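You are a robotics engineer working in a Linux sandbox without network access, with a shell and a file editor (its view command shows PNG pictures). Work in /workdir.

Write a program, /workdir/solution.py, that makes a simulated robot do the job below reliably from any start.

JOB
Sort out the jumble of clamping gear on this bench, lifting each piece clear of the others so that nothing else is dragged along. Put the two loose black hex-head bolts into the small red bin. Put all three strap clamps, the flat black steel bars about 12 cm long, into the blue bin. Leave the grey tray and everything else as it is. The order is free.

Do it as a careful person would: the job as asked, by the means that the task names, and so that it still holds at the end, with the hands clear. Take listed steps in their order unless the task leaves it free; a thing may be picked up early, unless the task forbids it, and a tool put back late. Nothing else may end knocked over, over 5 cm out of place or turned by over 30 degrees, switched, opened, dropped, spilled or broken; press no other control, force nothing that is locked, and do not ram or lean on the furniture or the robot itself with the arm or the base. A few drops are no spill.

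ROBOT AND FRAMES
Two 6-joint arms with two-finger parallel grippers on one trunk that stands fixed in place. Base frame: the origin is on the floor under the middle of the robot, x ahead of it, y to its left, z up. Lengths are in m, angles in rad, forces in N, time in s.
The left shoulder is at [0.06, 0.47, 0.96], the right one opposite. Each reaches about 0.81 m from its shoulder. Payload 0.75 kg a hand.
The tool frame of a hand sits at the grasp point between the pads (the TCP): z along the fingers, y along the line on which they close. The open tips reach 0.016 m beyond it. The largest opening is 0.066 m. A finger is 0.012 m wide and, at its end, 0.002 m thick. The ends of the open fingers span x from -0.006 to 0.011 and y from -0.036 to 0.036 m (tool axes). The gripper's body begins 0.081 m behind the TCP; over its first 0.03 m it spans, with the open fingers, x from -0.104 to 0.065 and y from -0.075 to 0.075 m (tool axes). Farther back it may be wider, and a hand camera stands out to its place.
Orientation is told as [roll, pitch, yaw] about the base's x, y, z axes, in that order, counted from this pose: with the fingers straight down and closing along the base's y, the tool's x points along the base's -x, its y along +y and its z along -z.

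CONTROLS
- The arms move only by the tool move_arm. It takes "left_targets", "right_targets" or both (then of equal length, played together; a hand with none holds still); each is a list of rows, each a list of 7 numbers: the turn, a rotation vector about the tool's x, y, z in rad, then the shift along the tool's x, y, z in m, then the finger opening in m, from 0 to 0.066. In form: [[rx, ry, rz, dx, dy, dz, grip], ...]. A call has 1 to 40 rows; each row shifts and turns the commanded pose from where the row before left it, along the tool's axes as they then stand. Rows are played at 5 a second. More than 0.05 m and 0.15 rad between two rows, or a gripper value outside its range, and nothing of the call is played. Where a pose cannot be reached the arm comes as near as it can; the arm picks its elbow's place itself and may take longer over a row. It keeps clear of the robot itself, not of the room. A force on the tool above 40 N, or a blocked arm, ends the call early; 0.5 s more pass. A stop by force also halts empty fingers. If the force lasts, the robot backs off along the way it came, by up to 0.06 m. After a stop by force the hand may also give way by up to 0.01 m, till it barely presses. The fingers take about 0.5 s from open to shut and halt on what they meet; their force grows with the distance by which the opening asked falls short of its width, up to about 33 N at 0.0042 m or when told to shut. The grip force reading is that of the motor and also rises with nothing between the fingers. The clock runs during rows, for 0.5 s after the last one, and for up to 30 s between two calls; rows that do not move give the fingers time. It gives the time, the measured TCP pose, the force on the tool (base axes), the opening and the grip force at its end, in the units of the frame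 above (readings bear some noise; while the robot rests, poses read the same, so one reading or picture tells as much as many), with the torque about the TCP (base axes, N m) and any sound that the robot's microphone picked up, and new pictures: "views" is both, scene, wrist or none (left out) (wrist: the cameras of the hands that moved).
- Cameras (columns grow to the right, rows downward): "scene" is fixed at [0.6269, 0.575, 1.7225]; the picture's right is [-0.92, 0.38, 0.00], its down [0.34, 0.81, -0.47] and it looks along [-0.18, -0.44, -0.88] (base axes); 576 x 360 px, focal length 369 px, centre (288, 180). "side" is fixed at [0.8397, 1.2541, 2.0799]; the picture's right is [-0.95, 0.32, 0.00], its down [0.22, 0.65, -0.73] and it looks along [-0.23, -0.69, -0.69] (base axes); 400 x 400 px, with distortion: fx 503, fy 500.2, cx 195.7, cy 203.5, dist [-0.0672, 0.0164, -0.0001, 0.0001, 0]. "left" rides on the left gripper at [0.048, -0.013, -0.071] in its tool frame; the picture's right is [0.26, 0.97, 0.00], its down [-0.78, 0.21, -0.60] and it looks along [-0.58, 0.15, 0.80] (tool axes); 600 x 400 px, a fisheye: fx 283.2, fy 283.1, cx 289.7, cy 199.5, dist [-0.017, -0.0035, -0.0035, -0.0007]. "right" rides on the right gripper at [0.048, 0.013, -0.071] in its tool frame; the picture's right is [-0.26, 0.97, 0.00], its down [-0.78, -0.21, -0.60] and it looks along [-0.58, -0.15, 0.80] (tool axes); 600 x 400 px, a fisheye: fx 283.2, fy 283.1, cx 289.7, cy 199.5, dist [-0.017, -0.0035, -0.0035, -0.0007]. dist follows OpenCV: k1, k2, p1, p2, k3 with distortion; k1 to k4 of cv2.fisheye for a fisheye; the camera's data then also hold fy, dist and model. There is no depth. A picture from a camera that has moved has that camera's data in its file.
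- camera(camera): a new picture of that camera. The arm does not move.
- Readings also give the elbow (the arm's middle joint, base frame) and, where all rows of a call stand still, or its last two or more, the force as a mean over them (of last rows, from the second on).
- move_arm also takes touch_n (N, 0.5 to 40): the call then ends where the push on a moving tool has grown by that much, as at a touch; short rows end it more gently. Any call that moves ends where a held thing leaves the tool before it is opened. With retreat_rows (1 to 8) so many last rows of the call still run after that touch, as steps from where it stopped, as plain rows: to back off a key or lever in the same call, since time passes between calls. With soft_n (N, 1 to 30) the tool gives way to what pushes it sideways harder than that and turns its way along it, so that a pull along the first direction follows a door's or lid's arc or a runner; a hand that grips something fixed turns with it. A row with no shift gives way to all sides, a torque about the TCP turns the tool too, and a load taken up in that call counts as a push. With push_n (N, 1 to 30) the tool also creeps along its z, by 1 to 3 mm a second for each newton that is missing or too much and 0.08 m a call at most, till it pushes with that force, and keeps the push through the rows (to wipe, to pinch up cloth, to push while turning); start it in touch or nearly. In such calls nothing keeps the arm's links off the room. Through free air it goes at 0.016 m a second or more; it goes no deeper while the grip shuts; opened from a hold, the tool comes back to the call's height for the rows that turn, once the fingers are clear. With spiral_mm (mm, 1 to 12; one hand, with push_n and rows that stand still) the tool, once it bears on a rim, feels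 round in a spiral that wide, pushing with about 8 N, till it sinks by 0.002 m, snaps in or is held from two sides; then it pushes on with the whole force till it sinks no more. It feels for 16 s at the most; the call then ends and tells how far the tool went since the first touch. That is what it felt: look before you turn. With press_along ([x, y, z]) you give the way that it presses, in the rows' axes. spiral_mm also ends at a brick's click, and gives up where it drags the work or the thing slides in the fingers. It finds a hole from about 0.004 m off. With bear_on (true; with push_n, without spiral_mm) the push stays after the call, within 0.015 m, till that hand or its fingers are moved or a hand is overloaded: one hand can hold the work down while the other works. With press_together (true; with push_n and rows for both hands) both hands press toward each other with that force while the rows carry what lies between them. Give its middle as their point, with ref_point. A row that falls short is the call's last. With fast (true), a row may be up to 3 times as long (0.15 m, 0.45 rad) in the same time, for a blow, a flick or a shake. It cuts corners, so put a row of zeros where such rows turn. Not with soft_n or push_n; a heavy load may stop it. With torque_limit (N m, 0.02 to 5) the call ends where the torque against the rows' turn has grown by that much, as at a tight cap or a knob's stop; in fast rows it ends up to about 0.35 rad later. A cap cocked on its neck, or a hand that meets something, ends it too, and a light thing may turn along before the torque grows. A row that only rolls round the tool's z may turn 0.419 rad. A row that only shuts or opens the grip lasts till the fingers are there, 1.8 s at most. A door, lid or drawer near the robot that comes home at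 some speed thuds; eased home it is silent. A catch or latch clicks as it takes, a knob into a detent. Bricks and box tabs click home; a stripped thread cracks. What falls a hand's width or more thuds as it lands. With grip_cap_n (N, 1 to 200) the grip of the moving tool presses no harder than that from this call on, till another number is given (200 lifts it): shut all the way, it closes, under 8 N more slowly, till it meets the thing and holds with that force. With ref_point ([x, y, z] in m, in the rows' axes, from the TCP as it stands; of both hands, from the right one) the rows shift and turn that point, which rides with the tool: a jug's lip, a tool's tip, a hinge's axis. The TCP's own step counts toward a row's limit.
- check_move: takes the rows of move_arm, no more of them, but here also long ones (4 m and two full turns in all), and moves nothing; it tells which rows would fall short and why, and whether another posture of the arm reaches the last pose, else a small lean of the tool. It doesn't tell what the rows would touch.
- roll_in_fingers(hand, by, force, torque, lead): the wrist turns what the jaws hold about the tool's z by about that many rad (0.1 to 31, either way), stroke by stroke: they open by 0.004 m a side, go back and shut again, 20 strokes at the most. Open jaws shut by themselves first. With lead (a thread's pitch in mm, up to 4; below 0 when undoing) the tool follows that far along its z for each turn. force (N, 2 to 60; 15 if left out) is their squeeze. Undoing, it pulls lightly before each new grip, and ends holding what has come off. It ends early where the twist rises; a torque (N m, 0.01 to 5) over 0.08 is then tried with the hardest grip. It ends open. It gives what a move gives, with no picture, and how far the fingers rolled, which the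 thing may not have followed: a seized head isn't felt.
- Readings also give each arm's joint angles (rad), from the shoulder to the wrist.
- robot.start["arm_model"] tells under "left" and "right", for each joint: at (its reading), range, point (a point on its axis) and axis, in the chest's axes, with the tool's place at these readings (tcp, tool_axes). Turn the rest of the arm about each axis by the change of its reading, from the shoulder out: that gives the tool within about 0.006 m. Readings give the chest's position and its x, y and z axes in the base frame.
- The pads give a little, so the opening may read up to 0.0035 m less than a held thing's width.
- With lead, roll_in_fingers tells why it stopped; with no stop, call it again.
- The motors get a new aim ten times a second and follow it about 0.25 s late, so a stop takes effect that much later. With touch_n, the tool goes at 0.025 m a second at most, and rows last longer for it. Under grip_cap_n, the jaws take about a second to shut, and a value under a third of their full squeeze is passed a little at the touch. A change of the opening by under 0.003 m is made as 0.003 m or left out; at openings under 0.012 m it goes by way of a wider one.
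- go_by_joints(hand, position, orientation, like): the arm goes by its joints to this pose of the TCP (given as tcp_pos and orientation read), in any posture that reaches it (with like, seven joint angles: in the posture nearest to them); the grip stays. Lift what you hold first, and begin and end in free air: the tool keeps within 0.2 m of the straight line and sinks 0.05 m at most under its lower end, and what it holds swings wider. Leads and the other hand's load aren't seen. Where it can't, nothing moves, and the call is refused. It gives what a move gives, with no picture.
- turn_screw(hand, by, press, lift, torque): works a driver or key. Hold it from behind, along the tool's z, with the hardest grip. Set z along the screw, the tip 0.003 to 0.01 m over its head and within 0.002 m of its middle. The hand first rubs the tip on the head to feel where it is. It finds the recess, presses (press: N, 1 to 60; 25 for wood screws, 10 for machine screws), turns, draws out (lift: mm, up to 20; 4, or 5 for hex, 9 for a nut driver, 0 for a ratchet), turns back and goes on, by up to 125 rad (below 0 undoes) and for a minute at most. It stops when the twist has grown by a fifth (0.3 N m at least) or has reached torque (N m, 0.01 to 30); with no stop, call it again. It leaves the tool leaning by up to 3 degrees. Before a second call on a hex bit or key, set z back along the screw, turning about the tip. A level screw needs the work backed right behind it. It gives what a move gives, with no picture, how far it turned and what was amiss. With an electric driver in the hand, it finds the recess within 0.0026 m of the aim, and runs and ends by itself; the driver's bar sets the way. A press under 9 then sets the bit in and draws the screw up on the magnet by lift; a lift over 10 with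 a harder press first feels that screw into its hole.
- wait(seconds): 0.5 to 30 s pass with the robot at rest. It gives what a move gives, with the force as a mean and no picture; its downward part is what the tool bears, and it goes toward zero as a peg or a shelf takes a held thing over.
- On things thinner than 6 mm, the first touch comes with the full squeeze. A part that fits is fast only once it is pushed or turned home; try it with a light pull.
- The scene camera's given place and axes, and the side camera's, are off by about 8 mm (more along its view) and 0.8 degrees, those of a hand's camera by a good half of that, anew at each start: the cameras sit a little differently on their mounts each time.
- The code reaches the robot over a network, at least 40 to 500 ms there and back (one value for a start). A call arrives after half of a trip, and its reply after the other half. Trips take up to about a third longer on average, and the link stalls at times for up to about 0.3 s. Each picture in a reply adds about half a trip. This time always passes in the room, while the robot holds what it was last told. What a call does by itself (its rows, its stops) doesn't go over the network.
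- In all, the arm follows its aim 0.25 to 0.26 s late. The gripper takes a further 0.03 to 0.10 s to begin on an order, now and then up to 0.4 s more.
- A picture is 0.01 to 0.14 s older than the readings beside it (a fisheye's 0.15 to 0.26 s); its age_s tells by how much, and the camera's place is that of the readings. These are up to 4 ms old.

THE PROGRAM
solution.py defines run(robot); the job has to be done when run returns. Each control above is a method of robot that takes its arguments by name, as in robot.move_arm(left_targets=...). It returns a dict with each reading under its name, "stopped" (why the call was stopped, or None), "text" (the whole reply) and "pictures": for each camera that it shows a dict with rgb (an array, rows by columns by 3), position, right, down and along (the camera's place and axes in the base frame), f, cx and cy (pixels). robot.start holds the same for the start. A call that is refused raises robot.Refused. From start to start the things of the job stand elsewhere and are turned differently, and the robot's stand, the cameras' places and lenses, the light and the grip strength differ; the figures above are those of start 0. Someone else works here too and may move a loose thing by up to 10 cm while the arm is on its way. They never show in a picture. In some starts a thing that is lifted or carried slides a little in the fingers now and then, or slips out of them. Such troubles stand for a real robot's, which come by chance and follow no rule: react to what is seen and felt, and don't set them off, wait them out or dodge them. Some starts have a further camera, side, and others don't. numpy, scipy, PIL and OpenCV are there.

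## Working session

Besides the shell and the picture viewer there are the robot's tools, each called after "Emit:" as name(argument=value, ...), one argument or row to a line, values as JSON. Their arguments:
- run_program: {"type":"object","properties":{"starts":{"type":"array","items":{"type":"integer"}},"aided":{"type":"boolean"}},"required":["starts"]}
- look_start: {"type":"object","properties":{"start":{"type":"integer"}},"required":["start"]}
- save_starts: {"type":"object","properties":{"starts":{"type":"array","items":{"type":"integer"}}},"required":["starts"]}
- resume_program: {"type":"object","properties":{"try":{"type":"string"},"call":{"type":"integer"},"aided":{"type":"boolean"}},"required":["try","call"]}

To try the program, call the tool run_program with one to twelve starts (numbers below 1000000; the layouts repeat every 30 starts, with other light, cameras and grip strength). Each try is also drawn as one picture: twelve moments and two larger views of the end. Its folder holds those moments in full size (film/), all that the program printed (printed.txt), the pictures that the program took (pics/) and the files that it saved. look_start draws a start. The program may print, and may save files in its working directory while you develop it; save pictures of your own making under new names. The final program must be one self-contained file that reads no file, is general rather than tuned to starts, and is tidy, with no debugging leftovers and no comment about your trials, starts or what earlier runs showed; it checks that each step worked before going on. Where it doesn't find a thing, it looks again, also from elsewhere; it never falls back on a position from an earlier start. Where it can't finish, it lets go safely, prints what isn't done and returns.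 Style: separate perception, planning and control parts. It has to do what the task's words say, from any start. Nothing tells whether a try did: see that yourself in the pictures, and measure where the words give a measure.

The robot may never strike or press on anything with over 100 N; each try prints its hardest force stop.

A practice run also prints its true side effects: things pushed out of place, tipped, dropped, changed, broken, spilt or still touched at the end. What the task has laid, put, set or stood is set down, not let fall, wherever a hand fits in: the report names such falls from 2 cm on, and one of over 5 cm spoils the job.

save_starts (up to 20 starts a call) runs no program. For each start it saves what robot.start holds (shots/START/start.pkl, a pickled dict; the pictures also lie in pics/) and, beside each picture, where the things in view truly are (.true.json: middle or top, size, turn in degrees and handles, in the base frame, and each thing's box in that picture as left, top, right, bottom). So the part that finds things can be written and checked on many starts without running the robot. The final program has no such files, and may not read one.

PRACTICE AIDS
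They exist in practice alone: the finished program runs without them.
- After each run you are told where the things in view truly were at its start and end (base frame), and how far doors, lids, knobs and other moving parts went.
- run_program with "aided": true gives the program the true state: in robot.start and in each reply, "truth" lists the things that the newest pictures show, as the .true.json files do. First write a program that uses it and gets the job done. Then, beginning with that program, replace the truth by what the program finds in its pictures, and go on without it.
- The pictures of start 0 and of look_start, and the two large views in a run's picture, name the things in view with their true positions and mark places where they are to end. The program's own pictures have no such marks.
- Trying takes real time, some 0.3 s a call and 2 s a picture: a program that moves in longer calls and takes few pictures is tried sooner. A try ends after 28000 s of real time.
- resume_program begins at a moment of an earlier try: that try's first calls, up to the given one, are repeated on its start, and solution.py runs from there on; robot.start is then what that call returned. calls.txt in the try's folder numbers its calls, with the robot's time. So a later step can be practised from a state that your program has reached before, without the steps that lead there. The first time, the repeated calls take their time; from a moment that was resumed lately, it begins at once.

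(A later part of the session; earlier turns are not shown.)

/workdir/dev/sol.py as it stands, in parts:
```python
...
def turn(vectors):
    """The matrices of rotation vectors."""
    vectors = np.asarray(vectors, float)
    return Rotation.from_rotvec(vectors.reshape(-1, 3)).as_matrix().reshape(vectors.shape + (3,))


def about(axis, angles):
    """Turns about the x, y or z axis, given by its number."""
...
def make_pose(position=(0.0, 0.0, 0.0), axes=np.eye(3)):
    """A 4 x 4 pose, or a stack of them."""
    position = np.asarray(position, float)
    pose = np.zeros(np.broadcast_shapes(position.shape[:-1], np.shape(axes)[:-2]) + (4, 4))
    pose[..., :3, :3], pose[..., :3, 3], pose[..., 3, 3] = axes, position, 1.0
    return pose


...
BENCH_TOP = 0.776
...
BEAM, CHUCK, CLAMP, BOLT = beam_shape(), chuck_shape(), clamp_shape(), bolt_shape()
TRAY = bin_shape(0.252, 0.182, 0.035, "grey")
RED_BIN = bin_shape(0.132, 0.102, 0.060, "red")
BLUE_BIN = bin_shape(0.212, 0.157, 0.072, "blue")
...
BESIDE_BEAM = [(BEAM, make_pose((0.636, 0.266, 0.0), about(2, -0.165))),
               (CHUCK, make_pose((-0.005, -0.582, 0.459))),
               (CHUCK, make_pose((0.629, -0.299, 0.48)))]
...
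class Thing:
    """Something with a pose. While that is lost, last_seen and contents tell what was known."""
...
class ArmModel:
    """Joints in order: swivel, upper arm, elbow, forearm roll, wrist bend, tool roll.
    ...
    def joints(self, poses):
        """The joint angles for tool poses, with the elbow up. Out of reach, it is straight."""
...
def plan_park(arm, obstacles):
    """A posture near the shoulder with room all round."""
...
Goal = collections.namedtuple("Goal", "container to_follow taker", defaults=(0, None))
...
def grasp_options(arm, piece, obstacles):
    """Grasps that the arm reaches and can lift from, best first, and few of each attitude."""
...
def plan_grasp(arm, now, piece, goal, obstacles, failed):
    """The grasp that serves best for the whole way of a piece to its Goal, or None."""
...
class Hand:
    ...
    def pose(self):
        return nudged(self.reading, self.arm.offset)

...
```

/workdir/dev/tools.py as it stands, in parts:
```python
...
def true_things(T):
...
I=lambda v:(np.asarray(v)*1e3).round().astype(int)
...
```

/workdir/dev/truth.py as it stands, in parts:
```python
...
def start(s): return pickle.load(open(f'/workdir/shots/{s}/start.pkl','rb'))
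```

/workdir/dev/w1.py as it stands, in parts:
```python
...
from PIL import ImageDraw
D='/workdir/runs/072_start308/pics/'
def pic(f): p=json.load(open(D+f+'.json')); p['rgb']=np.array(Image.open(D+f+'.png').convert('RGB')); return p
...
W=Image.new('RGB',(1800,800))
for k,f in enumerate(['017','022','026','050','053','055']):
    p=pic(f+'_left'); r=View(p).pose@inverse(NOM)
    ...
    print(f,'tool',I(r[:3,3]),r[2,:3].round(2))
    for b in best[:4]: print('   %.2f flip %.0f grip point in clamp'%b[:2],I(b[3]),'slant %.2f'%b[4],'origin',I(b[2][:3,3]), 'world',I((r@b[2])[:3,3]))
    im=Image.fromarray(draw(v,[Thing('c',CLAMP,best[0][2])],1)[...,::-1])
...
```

View /tmp/m1.png

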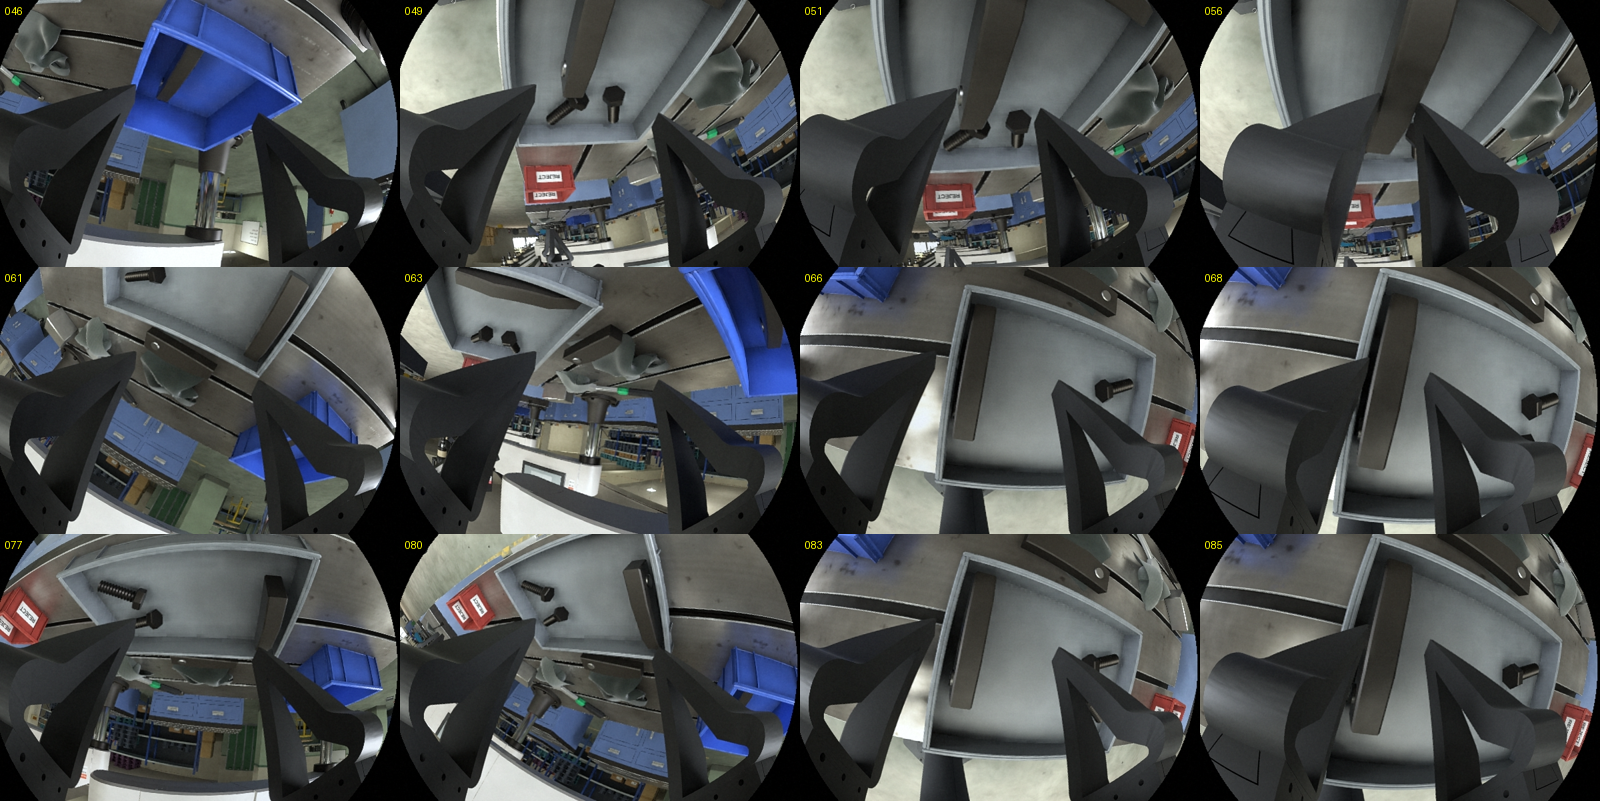

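View /tmp/m2.png

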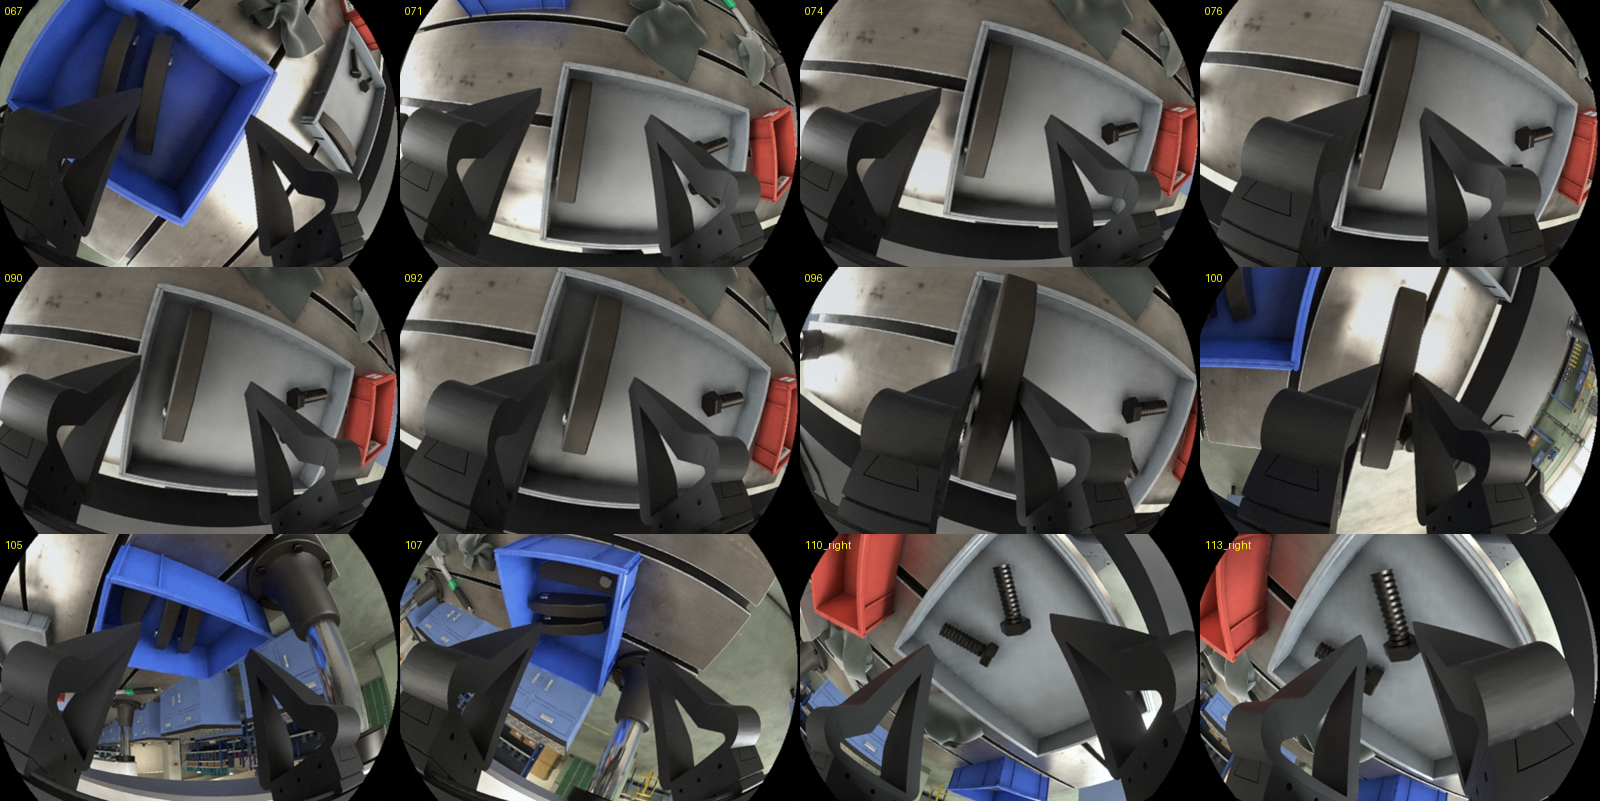

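```bash
cd /workdir; cat src/60_arm.py; cat src/64_route.py | head -120
```

```text
# --------------------------------------------------------------------------------------
# Planning: what an arm reaches
# --------------------------------------------------------------------------------------

SWIVEL, UPPER, ELBOW = range(3)
STRETCHED = 0.8  # elbow bend under which the joints' friction reads as a large force
EASY_ELBOW = 0.55  # a load is carried with that much bend, where the hand can make up for it
FOREARM_POINTS = box((-0.02, 0.02), (-0.033, 0.033), np.linspace(0.06, 0.26, 9))
ELBOW_POINTS = np.array([(x - 0.05, y, 0.02) for x, y in ring(0.062, 16)])


class ArmModel:
    """Joints in order: swivel, upper arm, elbow, forearm roll, wrist bend, tool roll.

    Upper arm and elbow lower the tool as they grow. offset is the twist that leads from
    the tool's pose by the joints to its true pose.
    """

    def __init__(self, start, side):
        model = start["arm_model"][side]
        shoulder, elbow, wrist = np.array(model["point"])[[1, 3, 5]]
        self.shoulder, self.offset = shoulder + start["chest position"], np.zeros(6)
        self.upper, self.fore, self.hand = (
            np.linalg.norm(v) for v in (elbow - shoulder, wrist - elbow, model["tcp"] - wrist))
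        ahead = np.cross(model["axis"][1], UP)
        crank = np.arctan2((elbow - shoulder) @ ahead, (elbow - shoulder) @ UP) - model["at"][1]
        self.limits = np.delete(np.array(model["range"]), 2, axis=0)
        self.limits[UPPER] = 0.2, self.limits[UPPER, 1] + crank  # chucks hang behind the shoulders
        self.limits[ELBOW] = 0.27, self.limits[ELBOW, 1] - crank  # a straight elbow locks
        self.limits[4, 0] = 0.2  # a straight wrist would make both rolls swing

    def joints(self, poses):
        """The joint angles for tool poses, with the elbow up. Out of reach, it is straight."""
        poses = nudged(poses, -self.offset)
        wrist = poses[..., :3, 3] - self.hand * poses[..., :3, 2] - self.shoulder
        x, y, z = np.moveaxis(wrist, -1, 0)
        excess = (wrist ** 2).sum(-1) - self.upper ** 2 - self.fore ** 2
        elbow = angle_of(excess / (2 * self.upper * self.fore))
        upper = (np.arctan2(np.hypot(x, y), z)
                 - np.arctan2(self.fore * np.sin(elbow), self.upper + self.fore * np.cos(elbow)))
        return self.with_wrist(np.arctan2(y, x), upper, elbow, poses[..., :3, :3])

    @staticmethod
    def with_wrist(swivel, upper, elbow, axes):
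        """The three given joint angles, followed by the three that give the tool these axes."""
        r = about(1, -upper - elbow) @ about(2, -swivel) @ axes
        return np.stack([swivel, upper, elbow, np.arctan2(r[..., 1, 2], r[..., 0, 2]),
                         angle_of(r[..., 2, 2]), np.arctan2(r[..., 2, 1], -r[..., 2, 0])], -1)

    @staticmethod
    def tool_axes(joints):
        swivel, upper, elbow, roll, bend, twist = np.moveaxis(joints, -1, 0)
        return (about(2, swivel) @ about(1, upper + elbow)
                @ about(2, roll) @ about(1, bend) @ about(2, twist))

    def wrist_place(self, swivel, upper, elbow):
        """Where the wrist is, seen from the shoulder."""
        links = self.upper * about(1, upper) + self.fore * about(1, upper + elbow)
        return (about(2, swivel) @ links)[..., 2]

    def tool_pose(self, joints):
        axes = self.tool_axes(joints)
        wrist = self.shoulder + self.wrist_place(*np.moveaxis(joints, -1, 0)[:3])
        return nudged(make_pose(wrist + self.hand * axes[..., 2], axes), self.offset)

    def swept(self, joints, points):
        """Where points of the tool's frame, the forearm and the elbow are in some postures."""
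        swivel, upper, elbow = np.moveaxis(joints, -1, 0)[:3]
        upper_arm, forearm = about(2, swivel) @ about(1, np.array([upper, upper + elbow]))
        place = self.shoulder + self.upper * upper_arm[..., 2]
        return np.concatenate([carry(self.tool_pose(joints), points),
                               carry(make_pose(place, forearm), FOREARM_POINTS),
                               carry(make_pose(place, upper_arm), ELBOW_POINTS)], -2)

    def leeway(self, joints):
        """The angle that is left to the nearest end of a joint's range."""
        return np.minimum(joints - self.limits[:, 0], self.limits[:, 1] - joints).min(-1)

    def strain(self, joints):
        """A cost for postures near the ends of the arm's reach; infinite beyond them."""
        leeway = self.leeway(joints)
        stretch = np.maximum((STRETCHED + 0.05, 0.5) - joints[..., ELBOW, None], 0) ** 2 @ (3, 70)
        return np.where(leeway > 0, np.maximum(1 - leeway / 0.2, 0) ** 2 + stretch, np.inf)

    def hand_in_plane(self, joints):
        """From the wrist to the tool in the arm's plane, as a complex number: up, and outward."""
        axes = about(2, -joints[..., SWIVEL]) @ self.tool_axes(joints)
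        return self.hand * (axes[..., 2, 2] + 1j * axes[..., 0, 2])

    def leaning(self, joints, upper, elbow, lean):
        """A posture with another upper arm and elbow, and the hand turned in the arm's plane."""
        swivel = joints[..., SWIVEL]
        axes = about(2, swivel) @ about(1, lean) @ about(2, -swivel) @ self.tool_axes(joints)
        return self.with_wrist(swivel, upper, elbow, axes)

    def with_upper_arm(self, joints, least):
        """The same tool position with the upper arm's angle kept above least; the hand leans."""
        upper, elbow, hand = joints[..., UPPER], joints[..., ELBOW], self.hand_in_plane(joints)
        held = np.maximum(upper, least)
        span = (self.upper * (np.exp(1j * upper) - np.exp(1j * held))
                + self.fore * np.exp(1j * (upper + elbow)) + hand)
        cosine = (self.fore ** 2 + abs(span) ** 2 - abs(hand) ** 2) / (2 * self.fore * abs(span))
        slope = np.angle(span) % (2 * np.pi) - angle_of(cosine)
        lean = np.angle((span - self.fore * np.exp(1j * slope)) / hand)
        leaning = self.leaning(joints, held, slope - held, lean)
        return np.where((held > upper)[..., None], leaning, joints)

    def with_elbow(self, joints, least):
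        """The same tool position with the elbow's bend kept above least; the hand swings aside."""
        swivel, upper, elbow = np.moveaxis(joints, -1, 0)[:3]
        bent, axes = np.maximum(elbow, least), self.tool_axes(joints)
        tool = self.wrist_place(swivel, upper, elbow) + self.hand * axes[..., 2]
        x, y, z = np.moveaxis(tool, -1, 0)
        reach, _, height = np.moveaxis(self.wrist_place(0.0, upper, bent), -1, 0)
        cosine = ((reach ** 2 + x ** 2 + y ** 2 + (z - height) ** 2 - self.hand ** 2)
                  / (2 * reach * np.hypot(x, y)))
        bearing = np.arctan2(y, x)
        swivel = bearing + np.copysign(angle_of(cosine), swivel - bearing)
        swing = np.cross(axes[..., 2], unit(tool - self.wrist_place(swivel, upper, bent)))
        swing = unit(swing) * np.arcsin(np.linalg.norm(swing, axis=-1, keepdims=True).clip(0, 1))
        return self.with_wrist(swivel, upper, bent, turn(swing) @ axes)

    def raised(self, joints, heights):
        """The tool lifted by the elbow. Where that would come too straight, the hand leans out."""
        upper, elbow, hand = joints[..., UPPER], joints[..., ELBOW], self.hand_in_plane(joints)
        wanted = np.cos(upper + elbow) + heights / self.fore
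        slope = np.maximum(angle_of(wanted), upper + np.minimum(elbow, EASY_ELBOW))
        rest = (wanted - np.cos(slope)) * self.fore
        lean = angle_of((hand.real + rest) / abs(hand)) - np.angle(hand) % (2 * np.pi)
        return self.leaning(joints, upper, slope - upper, lean * (rest > 1e-6))

    def stepped(self, path):
        """A path on which a stretched arm moves its upper arm and elbow in turn, rising first.

        Moved against each other there, their friction would add up to a stop on force.
        """
        steps = np.diff(path, axis=0)
        opposed = ((steps[:, UPPER] * steps[:, ELBOW] < -1e-6)
                   & (np.minimum(path[1:, ELBOW], path[:-1, ELBOW]) < STRETCHED))
        parts, first = [path[:1]], 0
        while first < len(steps):
            last = first + 1
            while (opposed[first] and last < len(steps) and opposed[last]
                   and abs(path[last + 1, ELBOW] - path[first, ELBOW]) < 0.17):
                last += 1
            if opposed[first]:
                middle = (path[first] + path[last]) / 2
                top = np.minimum(path[first], path[last])
                axes = self.tool_axes(middle)
                parts.append([self.with_wrist(middle[SWIVEL], top[UPPER], top[ELBOW], axes)])
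            parts.append(path[last:last + 1])
            first = last
        return np.concatenate(parts)
# --------------------------------------------------------------------------------------
# Planning: routes
# --------------------------------------------------------------------------------------

CARRY_HEIGHTS = BENCH_TOP + np.array([0.086, 0.098, 0.112])  # of the lowest point of hand and load
HEIGHT_COSTS = np.array([1.4, 0.4, 0.0])
CLUTTER_HEIGHT = BENCH_TOP + 0.08  # the other things on the bench stay below it
CEILING = BENCH_TOP + 0.4  # the tapping arm's bars run above it
REAR = 0.08  # the robot's own body stands behind it
BEST_SIGHT = unit(np.array([-0.32, 0.0, 0.95]))  # from a hand's camera, clear of the fingers
DRAWN_IN, PARKED = (0.42, 1.75), (0.42, 1.5)  # upper arm and elbow
TUCKED_IN = (0.3, 1.85, 0.0, 1.1, 1.5)  # all joints but the swivel
DETOUR = np.array([0.5, 0.4, 0.5, 0.8, 0.6, 1.5])  # how far each joint strays on a detour
ROUTE_LEANS = np.linspace(-0.48, 0.48, 9)
HOPELESS = 15.0  # a plan of this cost is not tried
FINGER_EDGES = FINGER.corners[[(0, 3), (2, 4), (1, 5), (1, 6)], :]
FINGER_POINTS = np.vstack([np.linspace(*edge, 17) for edge in FINGER_EDGES]
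                          + [FINGER.points[FINGER.points[:, 2] < -0.038][::2]])


def finger_points(side, offsets):
    return (FINGER_POINTS + np.multiply.outer(offsets, [[0.0, 1.0, 0.0]])) * (1, side, 1)


def hand_points(opening, load=None):
    """Points on the edges of the hand and of its load, in the tool's frame."""
    parts = [HAND.points, HAND.corners] + [finger_points(side, opening / 2) for side in (1, -1)]
    if load is not None:
        shape = load.shape
        spine = np.linspace(*shape.ends, 14)
        parts.append(carry(load.pose, np.vstack([shape.corners, shape.points[::2], spine])))
    return np.vstack(parts)


def crowding(points, obstacles):
    """A cost for each cloud of points: 0 in the open, 1 at a touch, steep beyond."""
    cost, flat = np.zeros(points.shape[:-2]), points.reshape(-1, 3)
    columns = np.ascontiguousarray(flat.T)
    for thing in obstacles:
        bulk, margin = thing.shape.bulk, thing.shape.margin
        corners = carry(thing.pose, bulk.corners).T
        near = ((columns > corners.min(1, keepdims=True) - margin)
                & (columns < corners.max(1, keepdims=True) + margin)).all(0)
        gaps = np.full(len(flat), margin)
        gaps[near] = bulk.distance(carry(inverse(thing.pose), flat[near]), margin)
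        gap = gaps.reshape(points.shape[:-1]).min(-1)
        cost += ((1 - gap / margin) ** 2 - 1500 * np.minimum(gap, 0)) * margin / 0.008
    return cost


def low_body_cost(poses):
    """A cost for tool poses that bring the hand's body down among the things on the bench."""
    return (np.maximum(CLUTTER_HEIGHT - lowest(poses, HAND.corners), 0) / 0.035) ** 2


def dense(corners, step=0.07):
    """A path of joint angles through corners, in small steps."""
    parts = [np.linspace(a, b, int(np.abs(b - a).max() / step) + 2)[1:]
             for a, b in zip(corners, corners[1:])]
    return np.vstack([corners[0]] + parts)


def plumb_path(arm, poses, heights, least_upper=-np.inf):
    """Joint angles at heights straight above tool poses."""
    above = shifted(poses[..., None, :, :], np.multiply.outer(heights, UP))
    return arm.with_upper_arm(arm.joints(above), least_upper)


def over(arm, pose, opening, obstacles):
    """The postures straight above a pose, up to the travelling height or, if cramped, nearly so."""
    rise = CARRY_HEIGHTS[0] - lowest(pose, hand_points(opening))
    path = plumb_path(arm, pose, np.linspace(0, rise, 9))
    costs = crowding(arm.swept(path[6:], hand_points(FULL_OPENING)), obstacles) + (0.8, 0.4, 0)
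    return path[:7 + costs.argmin()]


def least_upper_for(shape, joints):
    """The shoulder can hold and lower a heavy load at a distance, but it cannot raise it."""
    return joints[..., UPPER] if shape.heavy else -np.inf


def cheapest_track(costs):
    """A column for each row, beginning and ending by the middle one and never skipping any."""
    columns, middle = np.arange(costs.shape[1]), costs.shape[1] // 2
    totals, track = [1e9 * (columns != middle)], [middle]
    for row in np.minimum(costs, 1e6):
        totals.append(row + minimum_filter1d(totals[-1], 3))
    for total in totals[:0:-1]:
        track.append(np.where(abs(columns - track[-1]) < 2, total, np.inf).argmin())
    return track[:0:-1]


def raised_path(arm, corners, points, obstacles, leans, tiers):
    """The way through some postures, raised to one of the tiers above all that is on the bench.

    Where that gives more room, the hand takes on one of the leans.
    """
    path = np.pad(dense(corners), ((len(leans) // 3,), (0,)), "edge")
    layers = np.tile(path[:, None, None], (1, len(leans), len(tiers), 1))
    layers = arm.leaning(layers, layers[..., UPPER], layers[..., ELBOW], leans[:, None])
    poses = arm.tool_pose(path)
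    levels, places = lowest(poses, points), poses[:, :2, 3]
    gone, to_go = np.linalg.norm(places - places[[0, -1], None], axis=-1)
    ramps = np.maximum(0.024 - 0.5 * gone, tiers[0] - levels[-1] - 0.25 * to_go).clip(0)
    heights = np.maximum(tiers - np.outer(ramps, (1, 0, 0)), levels[:, None])
    for _ in range(3):
        layers = arm.raised(layers, heights[:, None] - lowest(arm.tool_pose(layers), points))
    costs = HEIGHT_COSTS + arm.strain(layers) + crowding(arm.swept(layers, points[::3]), obstacles)
    track = np.arange(len(path)), cheapest_track(costs.min(2) + 2.5 * np.abs(leans))
    path = layers[(*track, minimum_filter1d(costs[track].argmin(1), 3))]
    return dense(arm.stepped(dense([corners[0], *path, corners[-1]])))


def dips_in(levels):
    """How far each level lies under the travelling height, between higher ones before and after."""
    before, after = np.maximum.accumulate(levels), np.maximum.accumulate(levels[::-1])[::-1]
    return np.minimum(np.minimum(before, after), CARRY_HEIGHTS[0]) - levels


def path_cost(arm, path, points, obstacles):
```

```bash
cd /workdir/dev; export OMP_NUM_THREADS=1; sed -n 120,175p ../src/64_route.py; cat > w8.py <<'P'
from y6 import *
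import sol,time
def scene_of(n):
    st=start(n); T=true_things(json.load(open(f'/workdir/shots/{n}/pics/000_scene.true.json'))['things']) if 0 else None
    return st
def world(n,tray,blue,red):
    st=start(n); arms={s:ArmModel(st,s) for s in ('left','right')}
    mk=lambda name,sh,x,y,a:Thing(name,sh,make_pose((x,y,BENCH_TOP),about(2,np.radians(a))))
    t=mk('tray',TRAY,*tray,90); b=mk('blue bin',BLUE_BIN,blue[0],blue[1],blue[2]+90); r=mk('red bin',RED_BIN,red[0],red[1],red[2]+90)
    beam=Thing('beam',BEAM,make_pose(t.pose[:3,3]+[.385,.39,0],turn([0,0,np.arctan2(-.487,-.276)]))@make_pose([.6,0,0]))
    obs=[t,b,r,beam]+[Thing('beam',sh,beam.pose@p) for sh,p in BESIDE_BEAM]
    return arms,t,b,obs
def clamp(x,y,a,lie=0,z=0): return Thing('strap clamp',CLAMP,make_pose((x,y,BENCH_TOP+z),about(2,np.radians(a)))@CLAMP.lies[lie])
if __name__=='__main__':
    arms,t,b,obs=world(8,(.505,-.06),(.707,.224,80),(.46,-.416,176))
    obs+=[clamp(.686,.193,170),clamp(.691,.264,0)]
    for lie in (1,2):
        c=clamp(.656,-.052,84,lie)
        for s,arm in arms.items():
            G=list(itertools.islice(grasp_options(arm,c,obs),4))
            print(lie,s,[('%.1f'%g.cost,(c.pose@g.pose)[2,:2].round(2).tolist(),arm.joints(c.pose@g.pose)[:3].round(2).tolist()) for g in G])
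            for goal in (Goal(b),Goal(t,taker=arms['left'])):
                g=plan_grasp(arm,plan_park(arm,obs),c,goal,obs,[]); print('    ',goal.container.name,g and g.cost)
    arms,t,b,obs=world(5,(.305,.04),(.598,.275,-86),(.348,-.196,114))
    obs+=[clamp(.622,.273,113),clamp(.586,.268,107)]
    for lie in (1,2):
        c=clamp(.529,.279,277,lie); arm=arms['left']; t0=time.time()
        G=list(itertools.islice(grasp_options(arm,c,obs),4))
        print(lie,[('%.1f'%g.cost,(c.pose@g.pose)[2,:2].round(2).tolist(),I(g.opening)) for g in G])
        g=plan_grasp(arm,plan_park(arm,obs),c,Goal(b),obs,[]); print('    ',g and g.cost,time.time()-t0)
P
timeout 560 python3 w8.py
```

```text
def path_cost(arm, path, points, obstacles):
    """A cost for coming near things, straying, dipping and tilting; infinite beyond reach."""
    if arm.leeway(path).min() < min(arm.leeway(path[0]), 0) - 0.02:
        return np.inf
    swept = arm.swept(path, points)
    heights, backs = swept[:, :len(points), 2], swept[:, :len(points), 0].min(1)
    tops = heights.max(1)
    astray = np.maximum(tops - max(tops[0], CEILING), 3 * (min(backs[0], REAR) - backs))
    costs = crowding(swept, obstacles) + 40 * astray.clip(0)
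    costs += (np.maximum(dips_in(heights.min(1)) - 0.008, 0) / 0.012) ** 2
    tilts = angle_of(-arm.tool_axes(path)[:, 2, 2])
    costs += 6 * np.maximum(tilts - max(tilts[0], tilts[-1], 0.8), 0) ** 2
    unavoidable = max(costs[0] - 3, 0)
    return costs.max() - unavoidable + 0.5 * costs.mean()


def swung_in(arm, start, goal):
    """Two postures just beyond the ends of a way, with the hand leaning toward the shoulder."""
    ends = np.array([start, goal])
    ends[:, SWIVEL] += 0.15 * np.sign(ends[:, SWIVEL] - ends[::-1, SWIVEL])
    lean = np.pi + 0.2 - np.angle(arm.hand_in_plane(ends)) % (2 * np.pi)
    return arm.leaning(ends, *np.outer(start[1:3], (1, 1)), lean)


def plain_vias(arm, start, goal, heavy):
    """Pairs of postures to pass on a way: straight on, or swivelling at one reach."""
    vias = [np.linspace(start, goal, 4)[1:3]]
    for reach in [start[1:3], goal[1:3]] + ([] if heavy else [DRAWN_IN]):
        vias.append(np.array([np.r_[end[0], reach, end[3:]] for end in (start, goal)]))
    return vias + ([swung_in(arm, start, goal)] if heavy else [])


def plan_route(arm, start, goal, opening, obstacles, load=None, detours=0, duck=0.0):
    """The cost and path of the best way between two postures. If it is tight, detours are tried.

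    duck is how much lower than usual the hand travels.
    """
    points, heavy = hand_points(opening, load), load and load.shape.heavy
    plain = plain_vias(arm, start, goal, heavy)
    best_cost, best_path, best_vias = np.inf, None, plain[0]
    random = np.random.default_rng(0)
    for rank in range(len(plain) + detours):
        is_plain = rank < len(plain)
        handicap = 0.15 * rank if is_plain else 9.0 if load else 0.8
        if best_cost < handicap + 0.15:
            break
        if is_plain:
            vias = plain[rank]
        else:
            parent = best_vias if rank % 3 else plain[random.integers(len(plain))]
            vias = parent + random.normal(size=(2, 6)) * DETOUR * random.random(6) ** 2
            if heavy:
                vias[:, UPPER] = np.sort(vias[:, UPPER]).clip(start[UPPER], goal[UPPER])
        corners = [start, *vias, goal]
        winding = (np.abs(np.diff(corners, axis=0)).sum(0) - np.abs(goal - start)).sum()
        for leans in (np.zeros(1), ROUTE_LEANS):
1 left []
     blue bin None
     tray None
1 right []
     blue bin None
     tray None
2 left []
     blue bin None
     tray None
2 right []
     blue bin None
     tray None
1 [('57.8', [0.32, -0.12], np.int64(46)), ('58.7', [0.42, -0.12], np.int64(46)), ('62.7', [0.52, 0.0], np.int64(46)), ('66.4', [0.31, -0.24], np.int64(50))]
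     None 0.37309908866882324
2 [('60.1', [0.42, -0.12], np.int64(46)), ('61.5', [0.21, -0.24], np.int64(50)), ('62.1', [0.31, -0.24], np.int64(50)), ('62.4', [-0.52, 0.12], np.int64(46))]
     None 0.30687427520751953
```

```bash
cd /workdir/dev; export OMP_NUM_THREADS=1; sed -e "s#072_start308#075_start395#" -e "s#\['017','022','026','050','053','055'\]#['096','100','023','026','050','052']#" -e 's/best\[:4\]/best[:3]/' w1.py > w9.py; timeout 500 python3 w9.py; grep -h -B12 "slipped out" ../runs/0[3-7]*/out.txt | grep "^TAKE\|STOP\|^DELIVER" | cut -c1-120 | head -40; grep -l "slipped" ../runs/*/printed.txt | wc -l; for f in $(grep -l "slipped" ../runs/0[6-7]*/printed.txt); do echo $(basename $(dirname $f)) $(grep -c "clamp slipped" $f) $(grep -c "bolt slipped" $f); done | tr '\n' ';'
```

```text
096 tool [313 132 855] [ 0.3  -0.19 -0.93]
   0.75 flip 0 grip point in clamp [3 0 5] slant -0.04 origin [-2  0 14] world [315 134 841]
   0.74 flip 0 grip point in clamp [1 0 5] slant -0.08 origin [ 0  0 15] world [316 134 841]
   0.71 flip 3 grip point in clamp [2 0 5] slant 0.23 origin [ 1  0 16] world [318 135 840]
100 tool [438 329 914] [ 0.19  0.43 -0.88]
   0.86 flip 0 grip point in clamp [-1  0 24] slant -0.24 origin [-8  0 32] world [424 327 885]
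   0.85 flip 0 grip point in clamp [ 3  0 24] slant -0.17 origin [-10   0  31] world [424 329 885]
   0.85 flip 3 grip point in clamp [ 3  0 24] slant 0.30 origin [-8  0 32] world [424 327 885]
023 tool [336  78 862] [ 0.3   0.11 -0.95]
   0.73 flip 3 grip point in clamp [0 0 6] slant 0.24 origin [-1  0 16] world [335  74 847]
   0.72 flip 3 grip point in clamp [ 0 -1  8] slant 0.23 origin [-2  0 17] world [334  74 845]
   0.70 flip 0 grip point in clamp [3 0 6] slant -0.08 origin [-3  0 15] world [335  76 847]
026 tool [422 313 934] [-0.08  0.57 -0.82]
   0.77 flip 3 grip point in clamp [-3  0  6] slant 0.44 origin [-3  0 15] world [413 310 923]
   0.74 flip 3 grip point in clamp [0 0 7] slant 0.50 origin [-2  0 16] world [413 308 922]
   0.71 flip 0 grip point in clamp [8 0 7] slant -0.26 origin [-7  0 15] world [410 313 923]
050 tool [276  77 859] [ 0.26  0.34 -0.9 ]
   0.85 flip 3 grip point in clamp [1 0 4] slant 0.25 origin [ 1  0 14] world [272  72 846]
   0.79 flip 0 grip point in clamp [2 0 4] slant -0.11 origin [-1  0 14] world [271  74 846]
   0.78 flip 3 grip point in clamp [-2  0  3] slant 0.17 origin [-1  0 12] world [272  75 848]
052 tool [471 183 894] [ 0.47  0.17 -0.86]
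   0.73 flip 3 grip point in clamp [-1  0  3] slant 0.02 origin [ 0  0 13] world [472 176 883]
   0.71 flip 3 grip point in clamp [2 0 4] slant 0.09 origin [ 2  0 14] world [473 174 883]
   0.66 flip 0 grip point in clamp [3 0 3] slant 0.13 origin [-2  0 12] world [471 178 883]
DELIVER blue bin
  STOP 30 the strap clamp slipped out [-0.6   0.92  0.69 -0.05  1.94 -0.55] dq [  53    0  164  539 -458 4697]
TAKE s0 [473  51 797] 0 cost 3.7 [32  7 17] lean [0.43 0.  ]
  STOP 64 the strap clamp slipped out [-0.92  1.05  0.83  0.39  1.05  1.98] dq [-18  36 -80   4  24 -11]
TAKE b3 [485 -76 790] -69 cost 2.4 [27 14  0] lean [0.18 0.39]
  STOP 125 the bolt slipped out [0.72 0.82 1.22 0.06 0.64 1.9 ] dq [  0 -88 -26 -11 114  13]
TAKE b3 [478 -92 790] -67 cost 2.3 [27 14  0] lean [ 0.03 -0.2 ]
  STOP 138 the bolt slipped out [ 0.77  0.94  0.97 -0.12  1.06 -1.13] dq [  0 -75 -38   9 112 -17]
TAKE s0 [479  25 796] 0 cost 0.4 [44 21  0] lean [0.43 0.  ]
  STOP 122 the strap clamp slipped out [-0.93  1.11  0.66  0.36  1.24  2.05] dq [  -6    0 -184  -45  259  105]
  STOP 123 the strap clamp slipped out [-1.12  1.15  0.6   0.7   1.11  0.77] dq [ -189    51   -54   338  -126 -1282]
TAKE s0 [498 167 788] 124 z[0. 1. 0.] cost 10.1 [46 17  0] lean [-0.11 -0.24]
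DELIVER blue bin
  STOP 21 the strap clamp slipped out [-0.38  1.07  0.56  0.38  1.42 -2.72] dq [ 297    0 -160  181 -135  199]
44
061_start29 2 0;064_start294 0 1;064_start295 1 0;065_start302 1 0;066_start303 2 0;066_start304 1 1;066_start307 1 0;066_start323 0 1;066_start329 0 1;069_start303 1 0;072_start308 0 2;072_start310 1 0;075_start315 1 0;075_start338 2 0;075_start395 1 1;
```

```bash
cd /workdir; ls src; wc -l src/*.py solution.py; cmp solution.py dev/safe_075.py && echo same; cat src/80_worker.py
```

```text
00_head.py
10_geometry.py
20_models.py
30_view.py
35_search.py
40_estimate.py
50_scene.py
60_arm.py
64_route.py
66_place.py
68_grasp.py
70_control.py
80_worker.py
90_job.py
    18 src/00_head.py
   170 src/10_geometry.py
   164 src/20_models.py
   250 src/30_view.py
   208 src/35_search.py
   113 src/40_estimate.py
   344 src/50_scene.py
   153 src/60_arm.py
   229 src/64_route.py
   147 src/66_place.py
   171 src/68_grasp.py
   134 src/70_control.py
   206 src/80_worker.py
   214 src/90_job.py
  2547 solution.py
  5068 total
same
# --------------------------------------------------------------------------------------
# The steps of one arm
# --------------------------------------------------------------------------------------

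class Worker:
    """One arm with its camera. A step that does not work raises a Setback.

    way_out holds the postures by which the hand came down among the things, lowest first.
    """

    def __init__(self, hand, camera, scene):
        self.hand, self.arm, self.camera, self.scene = hand, hand.arm, camera, scene
        self.parked, self.way_out = hand.joints[UPPER] < 0, []

    @property
    def is_folded(self):
        """Whether the arm still rests with its elbow behind its shoulder."""
        return self.parked and self.hand.joints[UPPER] < 0

    def take_picture(self):
        hand, camera = self.hand, self.camera
        doubt = camera.advance(hand.picture(), hand.reading, hand.width, hand.load)
        self.scene.estimate.loosen(camera, doubt)

    def look(self):
        self.take_picture()
        self.scene.see(self.camera)
        self.arm.offset = self.camera.offset

    def watch(self, thing, expected):
        self.look()
        if thing.pose is None or not within(thing.pose, expected, 0.008, 0.12):
            raise Setback(f"the {thing.name} is not where it was seen before")

    def travel(self, joints):
        cost, route = plan_route(self.arm, self.hand.joints, joints, FULL_OPENING,
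                                 self.scene.obstacles(), detours=200)
        if cost > HOPELESS:
            raise Setback("the hand's way is not free")
        self.parked, self.way_out, self.hand.opening = False, [], FULL_OPENING
        self.hand.follow(route)

    def face(self, spots, earlier):
        """Brings the camera to see the spots from a new place, and tells whether there is one."""
        obstacles = self.scene.obstacles()
        joints = plan_look(self.arm, self.hand.joints, self.camera, spots, obstacles, earlier)
        if joints is not None:
            earlier.append((self.arm.tool_pose(joints) @ self.camera.mount)[:3, 3])
            self.travel(joints)
        return joints is not None

    def unfold(self):
        self.parked = False
        self.hand.follow(plan_unfold(self.arm, self.hand.joints, self.scene.obstacles()))
        self.park()

    def park(self):
        if not self.parked:
            self.travel(plan_park(self.arm, self.scene.obstacles()))
            self.parked = True

    def least_upper(self):
        load = self.hand.load
        return least_upper_for(load.shape, self.hand.joints) if load else -np.inf

    def over(self, pose, opening):
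        return over(self.arm, pose, opening, self.scene.obstacles())

    def rise(self, heights, pose, may_touch=False):
        """Moves through heights above a pose, and tells by how much it misses the last."""
        path = plumb_path(self.arm, pose, heights, self.least_upper())
        return self.hand.follow(path, GENTLE, may_touch)

    def take(self, piece, grasp):
        """Comes down on a piece, looking twice on the way, and shuts the fingers on it."""
        hand, planned_for = self.hand, piece.pose
        self.travel(self.over(piece.pose @ grasp.pose, grasp.opening)[-1])
        self.watch(piece, planned_for)
        pose, hand.opening = piece.pose @ grasp.pose, grasp.opening
        self.way_out = self.over(pose, grasp.opening)
        hover = top_of(piece) + 0.015 - lowest(pose, hand_points(grasp.opening))
        hand.follow(way_in(self.arm, piece, grasp, [hover]), GENTLE)
        self.watch(piece, planned_for)
        way = way_in(self.arm, piece, grasp, np.linspace(hover - 0.008, 0, 3))
        miss = hand.follow(way, GENTLE, may_touch=True)
        if miss[2] > (grasp.depth if grasp.ease_out else 0.007):
            raise Setback(f"the fingers did not get down beside the {piece.name}")
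        self.scene.lose(piece)
        if not self.shut(grasp):
            raise Setback(f"the fingers did not shut on the {piece.name} alone")
        piece.last_seen = None
        held = shifted(grasp.load.pose, -miss @ hand.pose[:3, :3] * (1, 0, 1))
        hand.load = Load(piece, held, grasp.load.lie)
        self.scene.stir(hand.pose[:3, 3])

    def shut(self, grasp):
        """Shuts the fingers, and tells whether what they hold is as wide as the piece.

        While a shallow grasp also catches the rim beside the piece, it is made a little higher.
        """
        hand, pose, tolerance = self.hand, self.hand.pose, max(0.0018, 0.075 * grasp.width)
        hand.grip(0.0)
        for height in (0.002, 0.004, 0.006, 0.008):
            if grasp.ease_out and hand.width > grasp.width + tolerance:
                hand.grip(grasp.opening)
                self.rise([height], pose, may_touch=True)
                hand.grip(0.0)
        return -tolerance <= hand.width - grasp.width <= tolerance + grasp.skew

    def lift(self):
        hand = self.hand
        hand.follow(plan_lift(self.arm, hand.pose, hand.load, self.scene.obstacles()), GENTLE)

    def feel_down(self, pose):
        """Lowers the load through a pose until it rests, and tells how far above that pose it does.

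        It rests when the tool lags more and more. The higher it is, the more lag that takes.
        """
        load, lags = self.hand.load, []
        clearance = lowest(pose @ load.pose, load.shape.corners) - BENCH_TOP - FLOOR
        for height in np.arange(0.003, -0.03 - clearance, -0.004):
            lags.append(self.rise([height], pose, may_touch=True)[2])
            if lags[-1] > max(0.0045 + 0.2 * max(clearance + height - 0.003, 0), min(lags) + 0.004):
                break
        self.rise([0.0], self.hand.pose, may_touch=True)
        return self.hand.pose[2, 3] - pose[2, 3]

    def let_go(self):
        hand, load = self.hand, self.hand.load
        self.scene.stir(hand.pose[:3, 3])
        self.scene.place(load.piece, settled(load.shape, hand.pose @ load.pose))
        hand.load = None
        self.get_clear()

    def ease_out(self, distance):
        """Sets the load down a little farther from the wall beside it."""
        hand = self.hand
        pose = shifted(hand.pose, distance * unit(hand.pose[:3, 1] * (1, 1, 0)))
        self.rise([0.008], hand.pose)
        self.rise([0.008], pose)
        self.way_out = self.over(pose, hand.width)[:7]
        self.feel_down(pose)
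        self.let_go()

    def way_to(self, goal):
        """A Carry for the load. One that has slid down may have to pass lower under the beam."""
        hand, obstacles = self.hand, self.scene.obstacles()
        for duck in (0.0, 0.005, 0.009):
            if plan := plan_carry(self.arm, hand.joints, hand.load, hand.width, goal, obstacles,
                                  detours=60, duck=duck):
                return plan
        raise Setback(f"there is no way into the {goal.container.name}")

    def approach(self, goal):
        """Carries the load over a container, looking on the way, and gives the way down into it."""
        hand, arm, container = self.hand, self.arm, goal.container
        for _ in range(7):
            self.look()
            if container.pose is None:
                raise Setback(f"the {container.name} is not where it was seen before")
            plan = self.way_to(goal)
            if within(hand.pose, arm.tool_pose(plan.way_down[0]), 0.015, 0.15):
                return plan.way_down
            self.way_out = []
            hand.follow(up_to_rim(arm, plan.route, hand.load, container))
        raise Setback(f"the hand did not get over the {container.name}")

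    def deliver(self, goal):
        """Sets the load down in a container, and looks at it."""
        hand, way = self.hand, self.approach(goal)
        self.way_out = way[::-1]
        if (hand.follow(way[:-1], GENTLE)[2] > 0.02
                or self.feel_down(self.arm.tool_pose(way[-1])) > 0.025):
            raise Setback(f"the way down into the {goal.container.name} is blocked")
        self.let_go()
        hand.grip(FULL_OPENING)
        self.look()

    def check_on(self, piece):
        """Makes sure that a piece lies as it was set down. If no view shows that, it is missing."""
        scene, viewpoints = self.scene, []
        while piece.pose is not None and scene.support(piece, self.camera.view, 0.0) < BORNE_OUT:
            corners = carry(piece.pose, piece.shape.corners)
            if len(viewpoints) < 2 and self.face(corners, viewpoints):
                self.look()
            else:
                scene.lose(piece)

    def put_down_here(self):
        self.way_out = [self.hand.joints]
        self.feel_down(self.hand.pose)
        self.let_go()

    def get_clear(self):
        """Takes the hand back up from among the things, with nothing in it but its load."""
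        hand, arm = self.hand, self.arm
        if hand.load and hand.is_empty:
            hand.load.piece.last_seen, hand.load = hand.pose @ hand.load.pose, None
        if not hand.load and hand.opening == 0:
            hand.grip(hand.width + RELEASE_PLAY)
        higher = [joints for joints in self.way_out
                  if arm.tool_pose(joints)[2, 3] > hand.pose[2, 3] + 0.008]
        if higher:
            path = arm.with_upper_arm(np.array(higher), self.least_upper())
            hand.follow([hand.joints, *path[arm.leeway(path) > -0.02]], 2 * GENTLE)
        self.way_out = []
```

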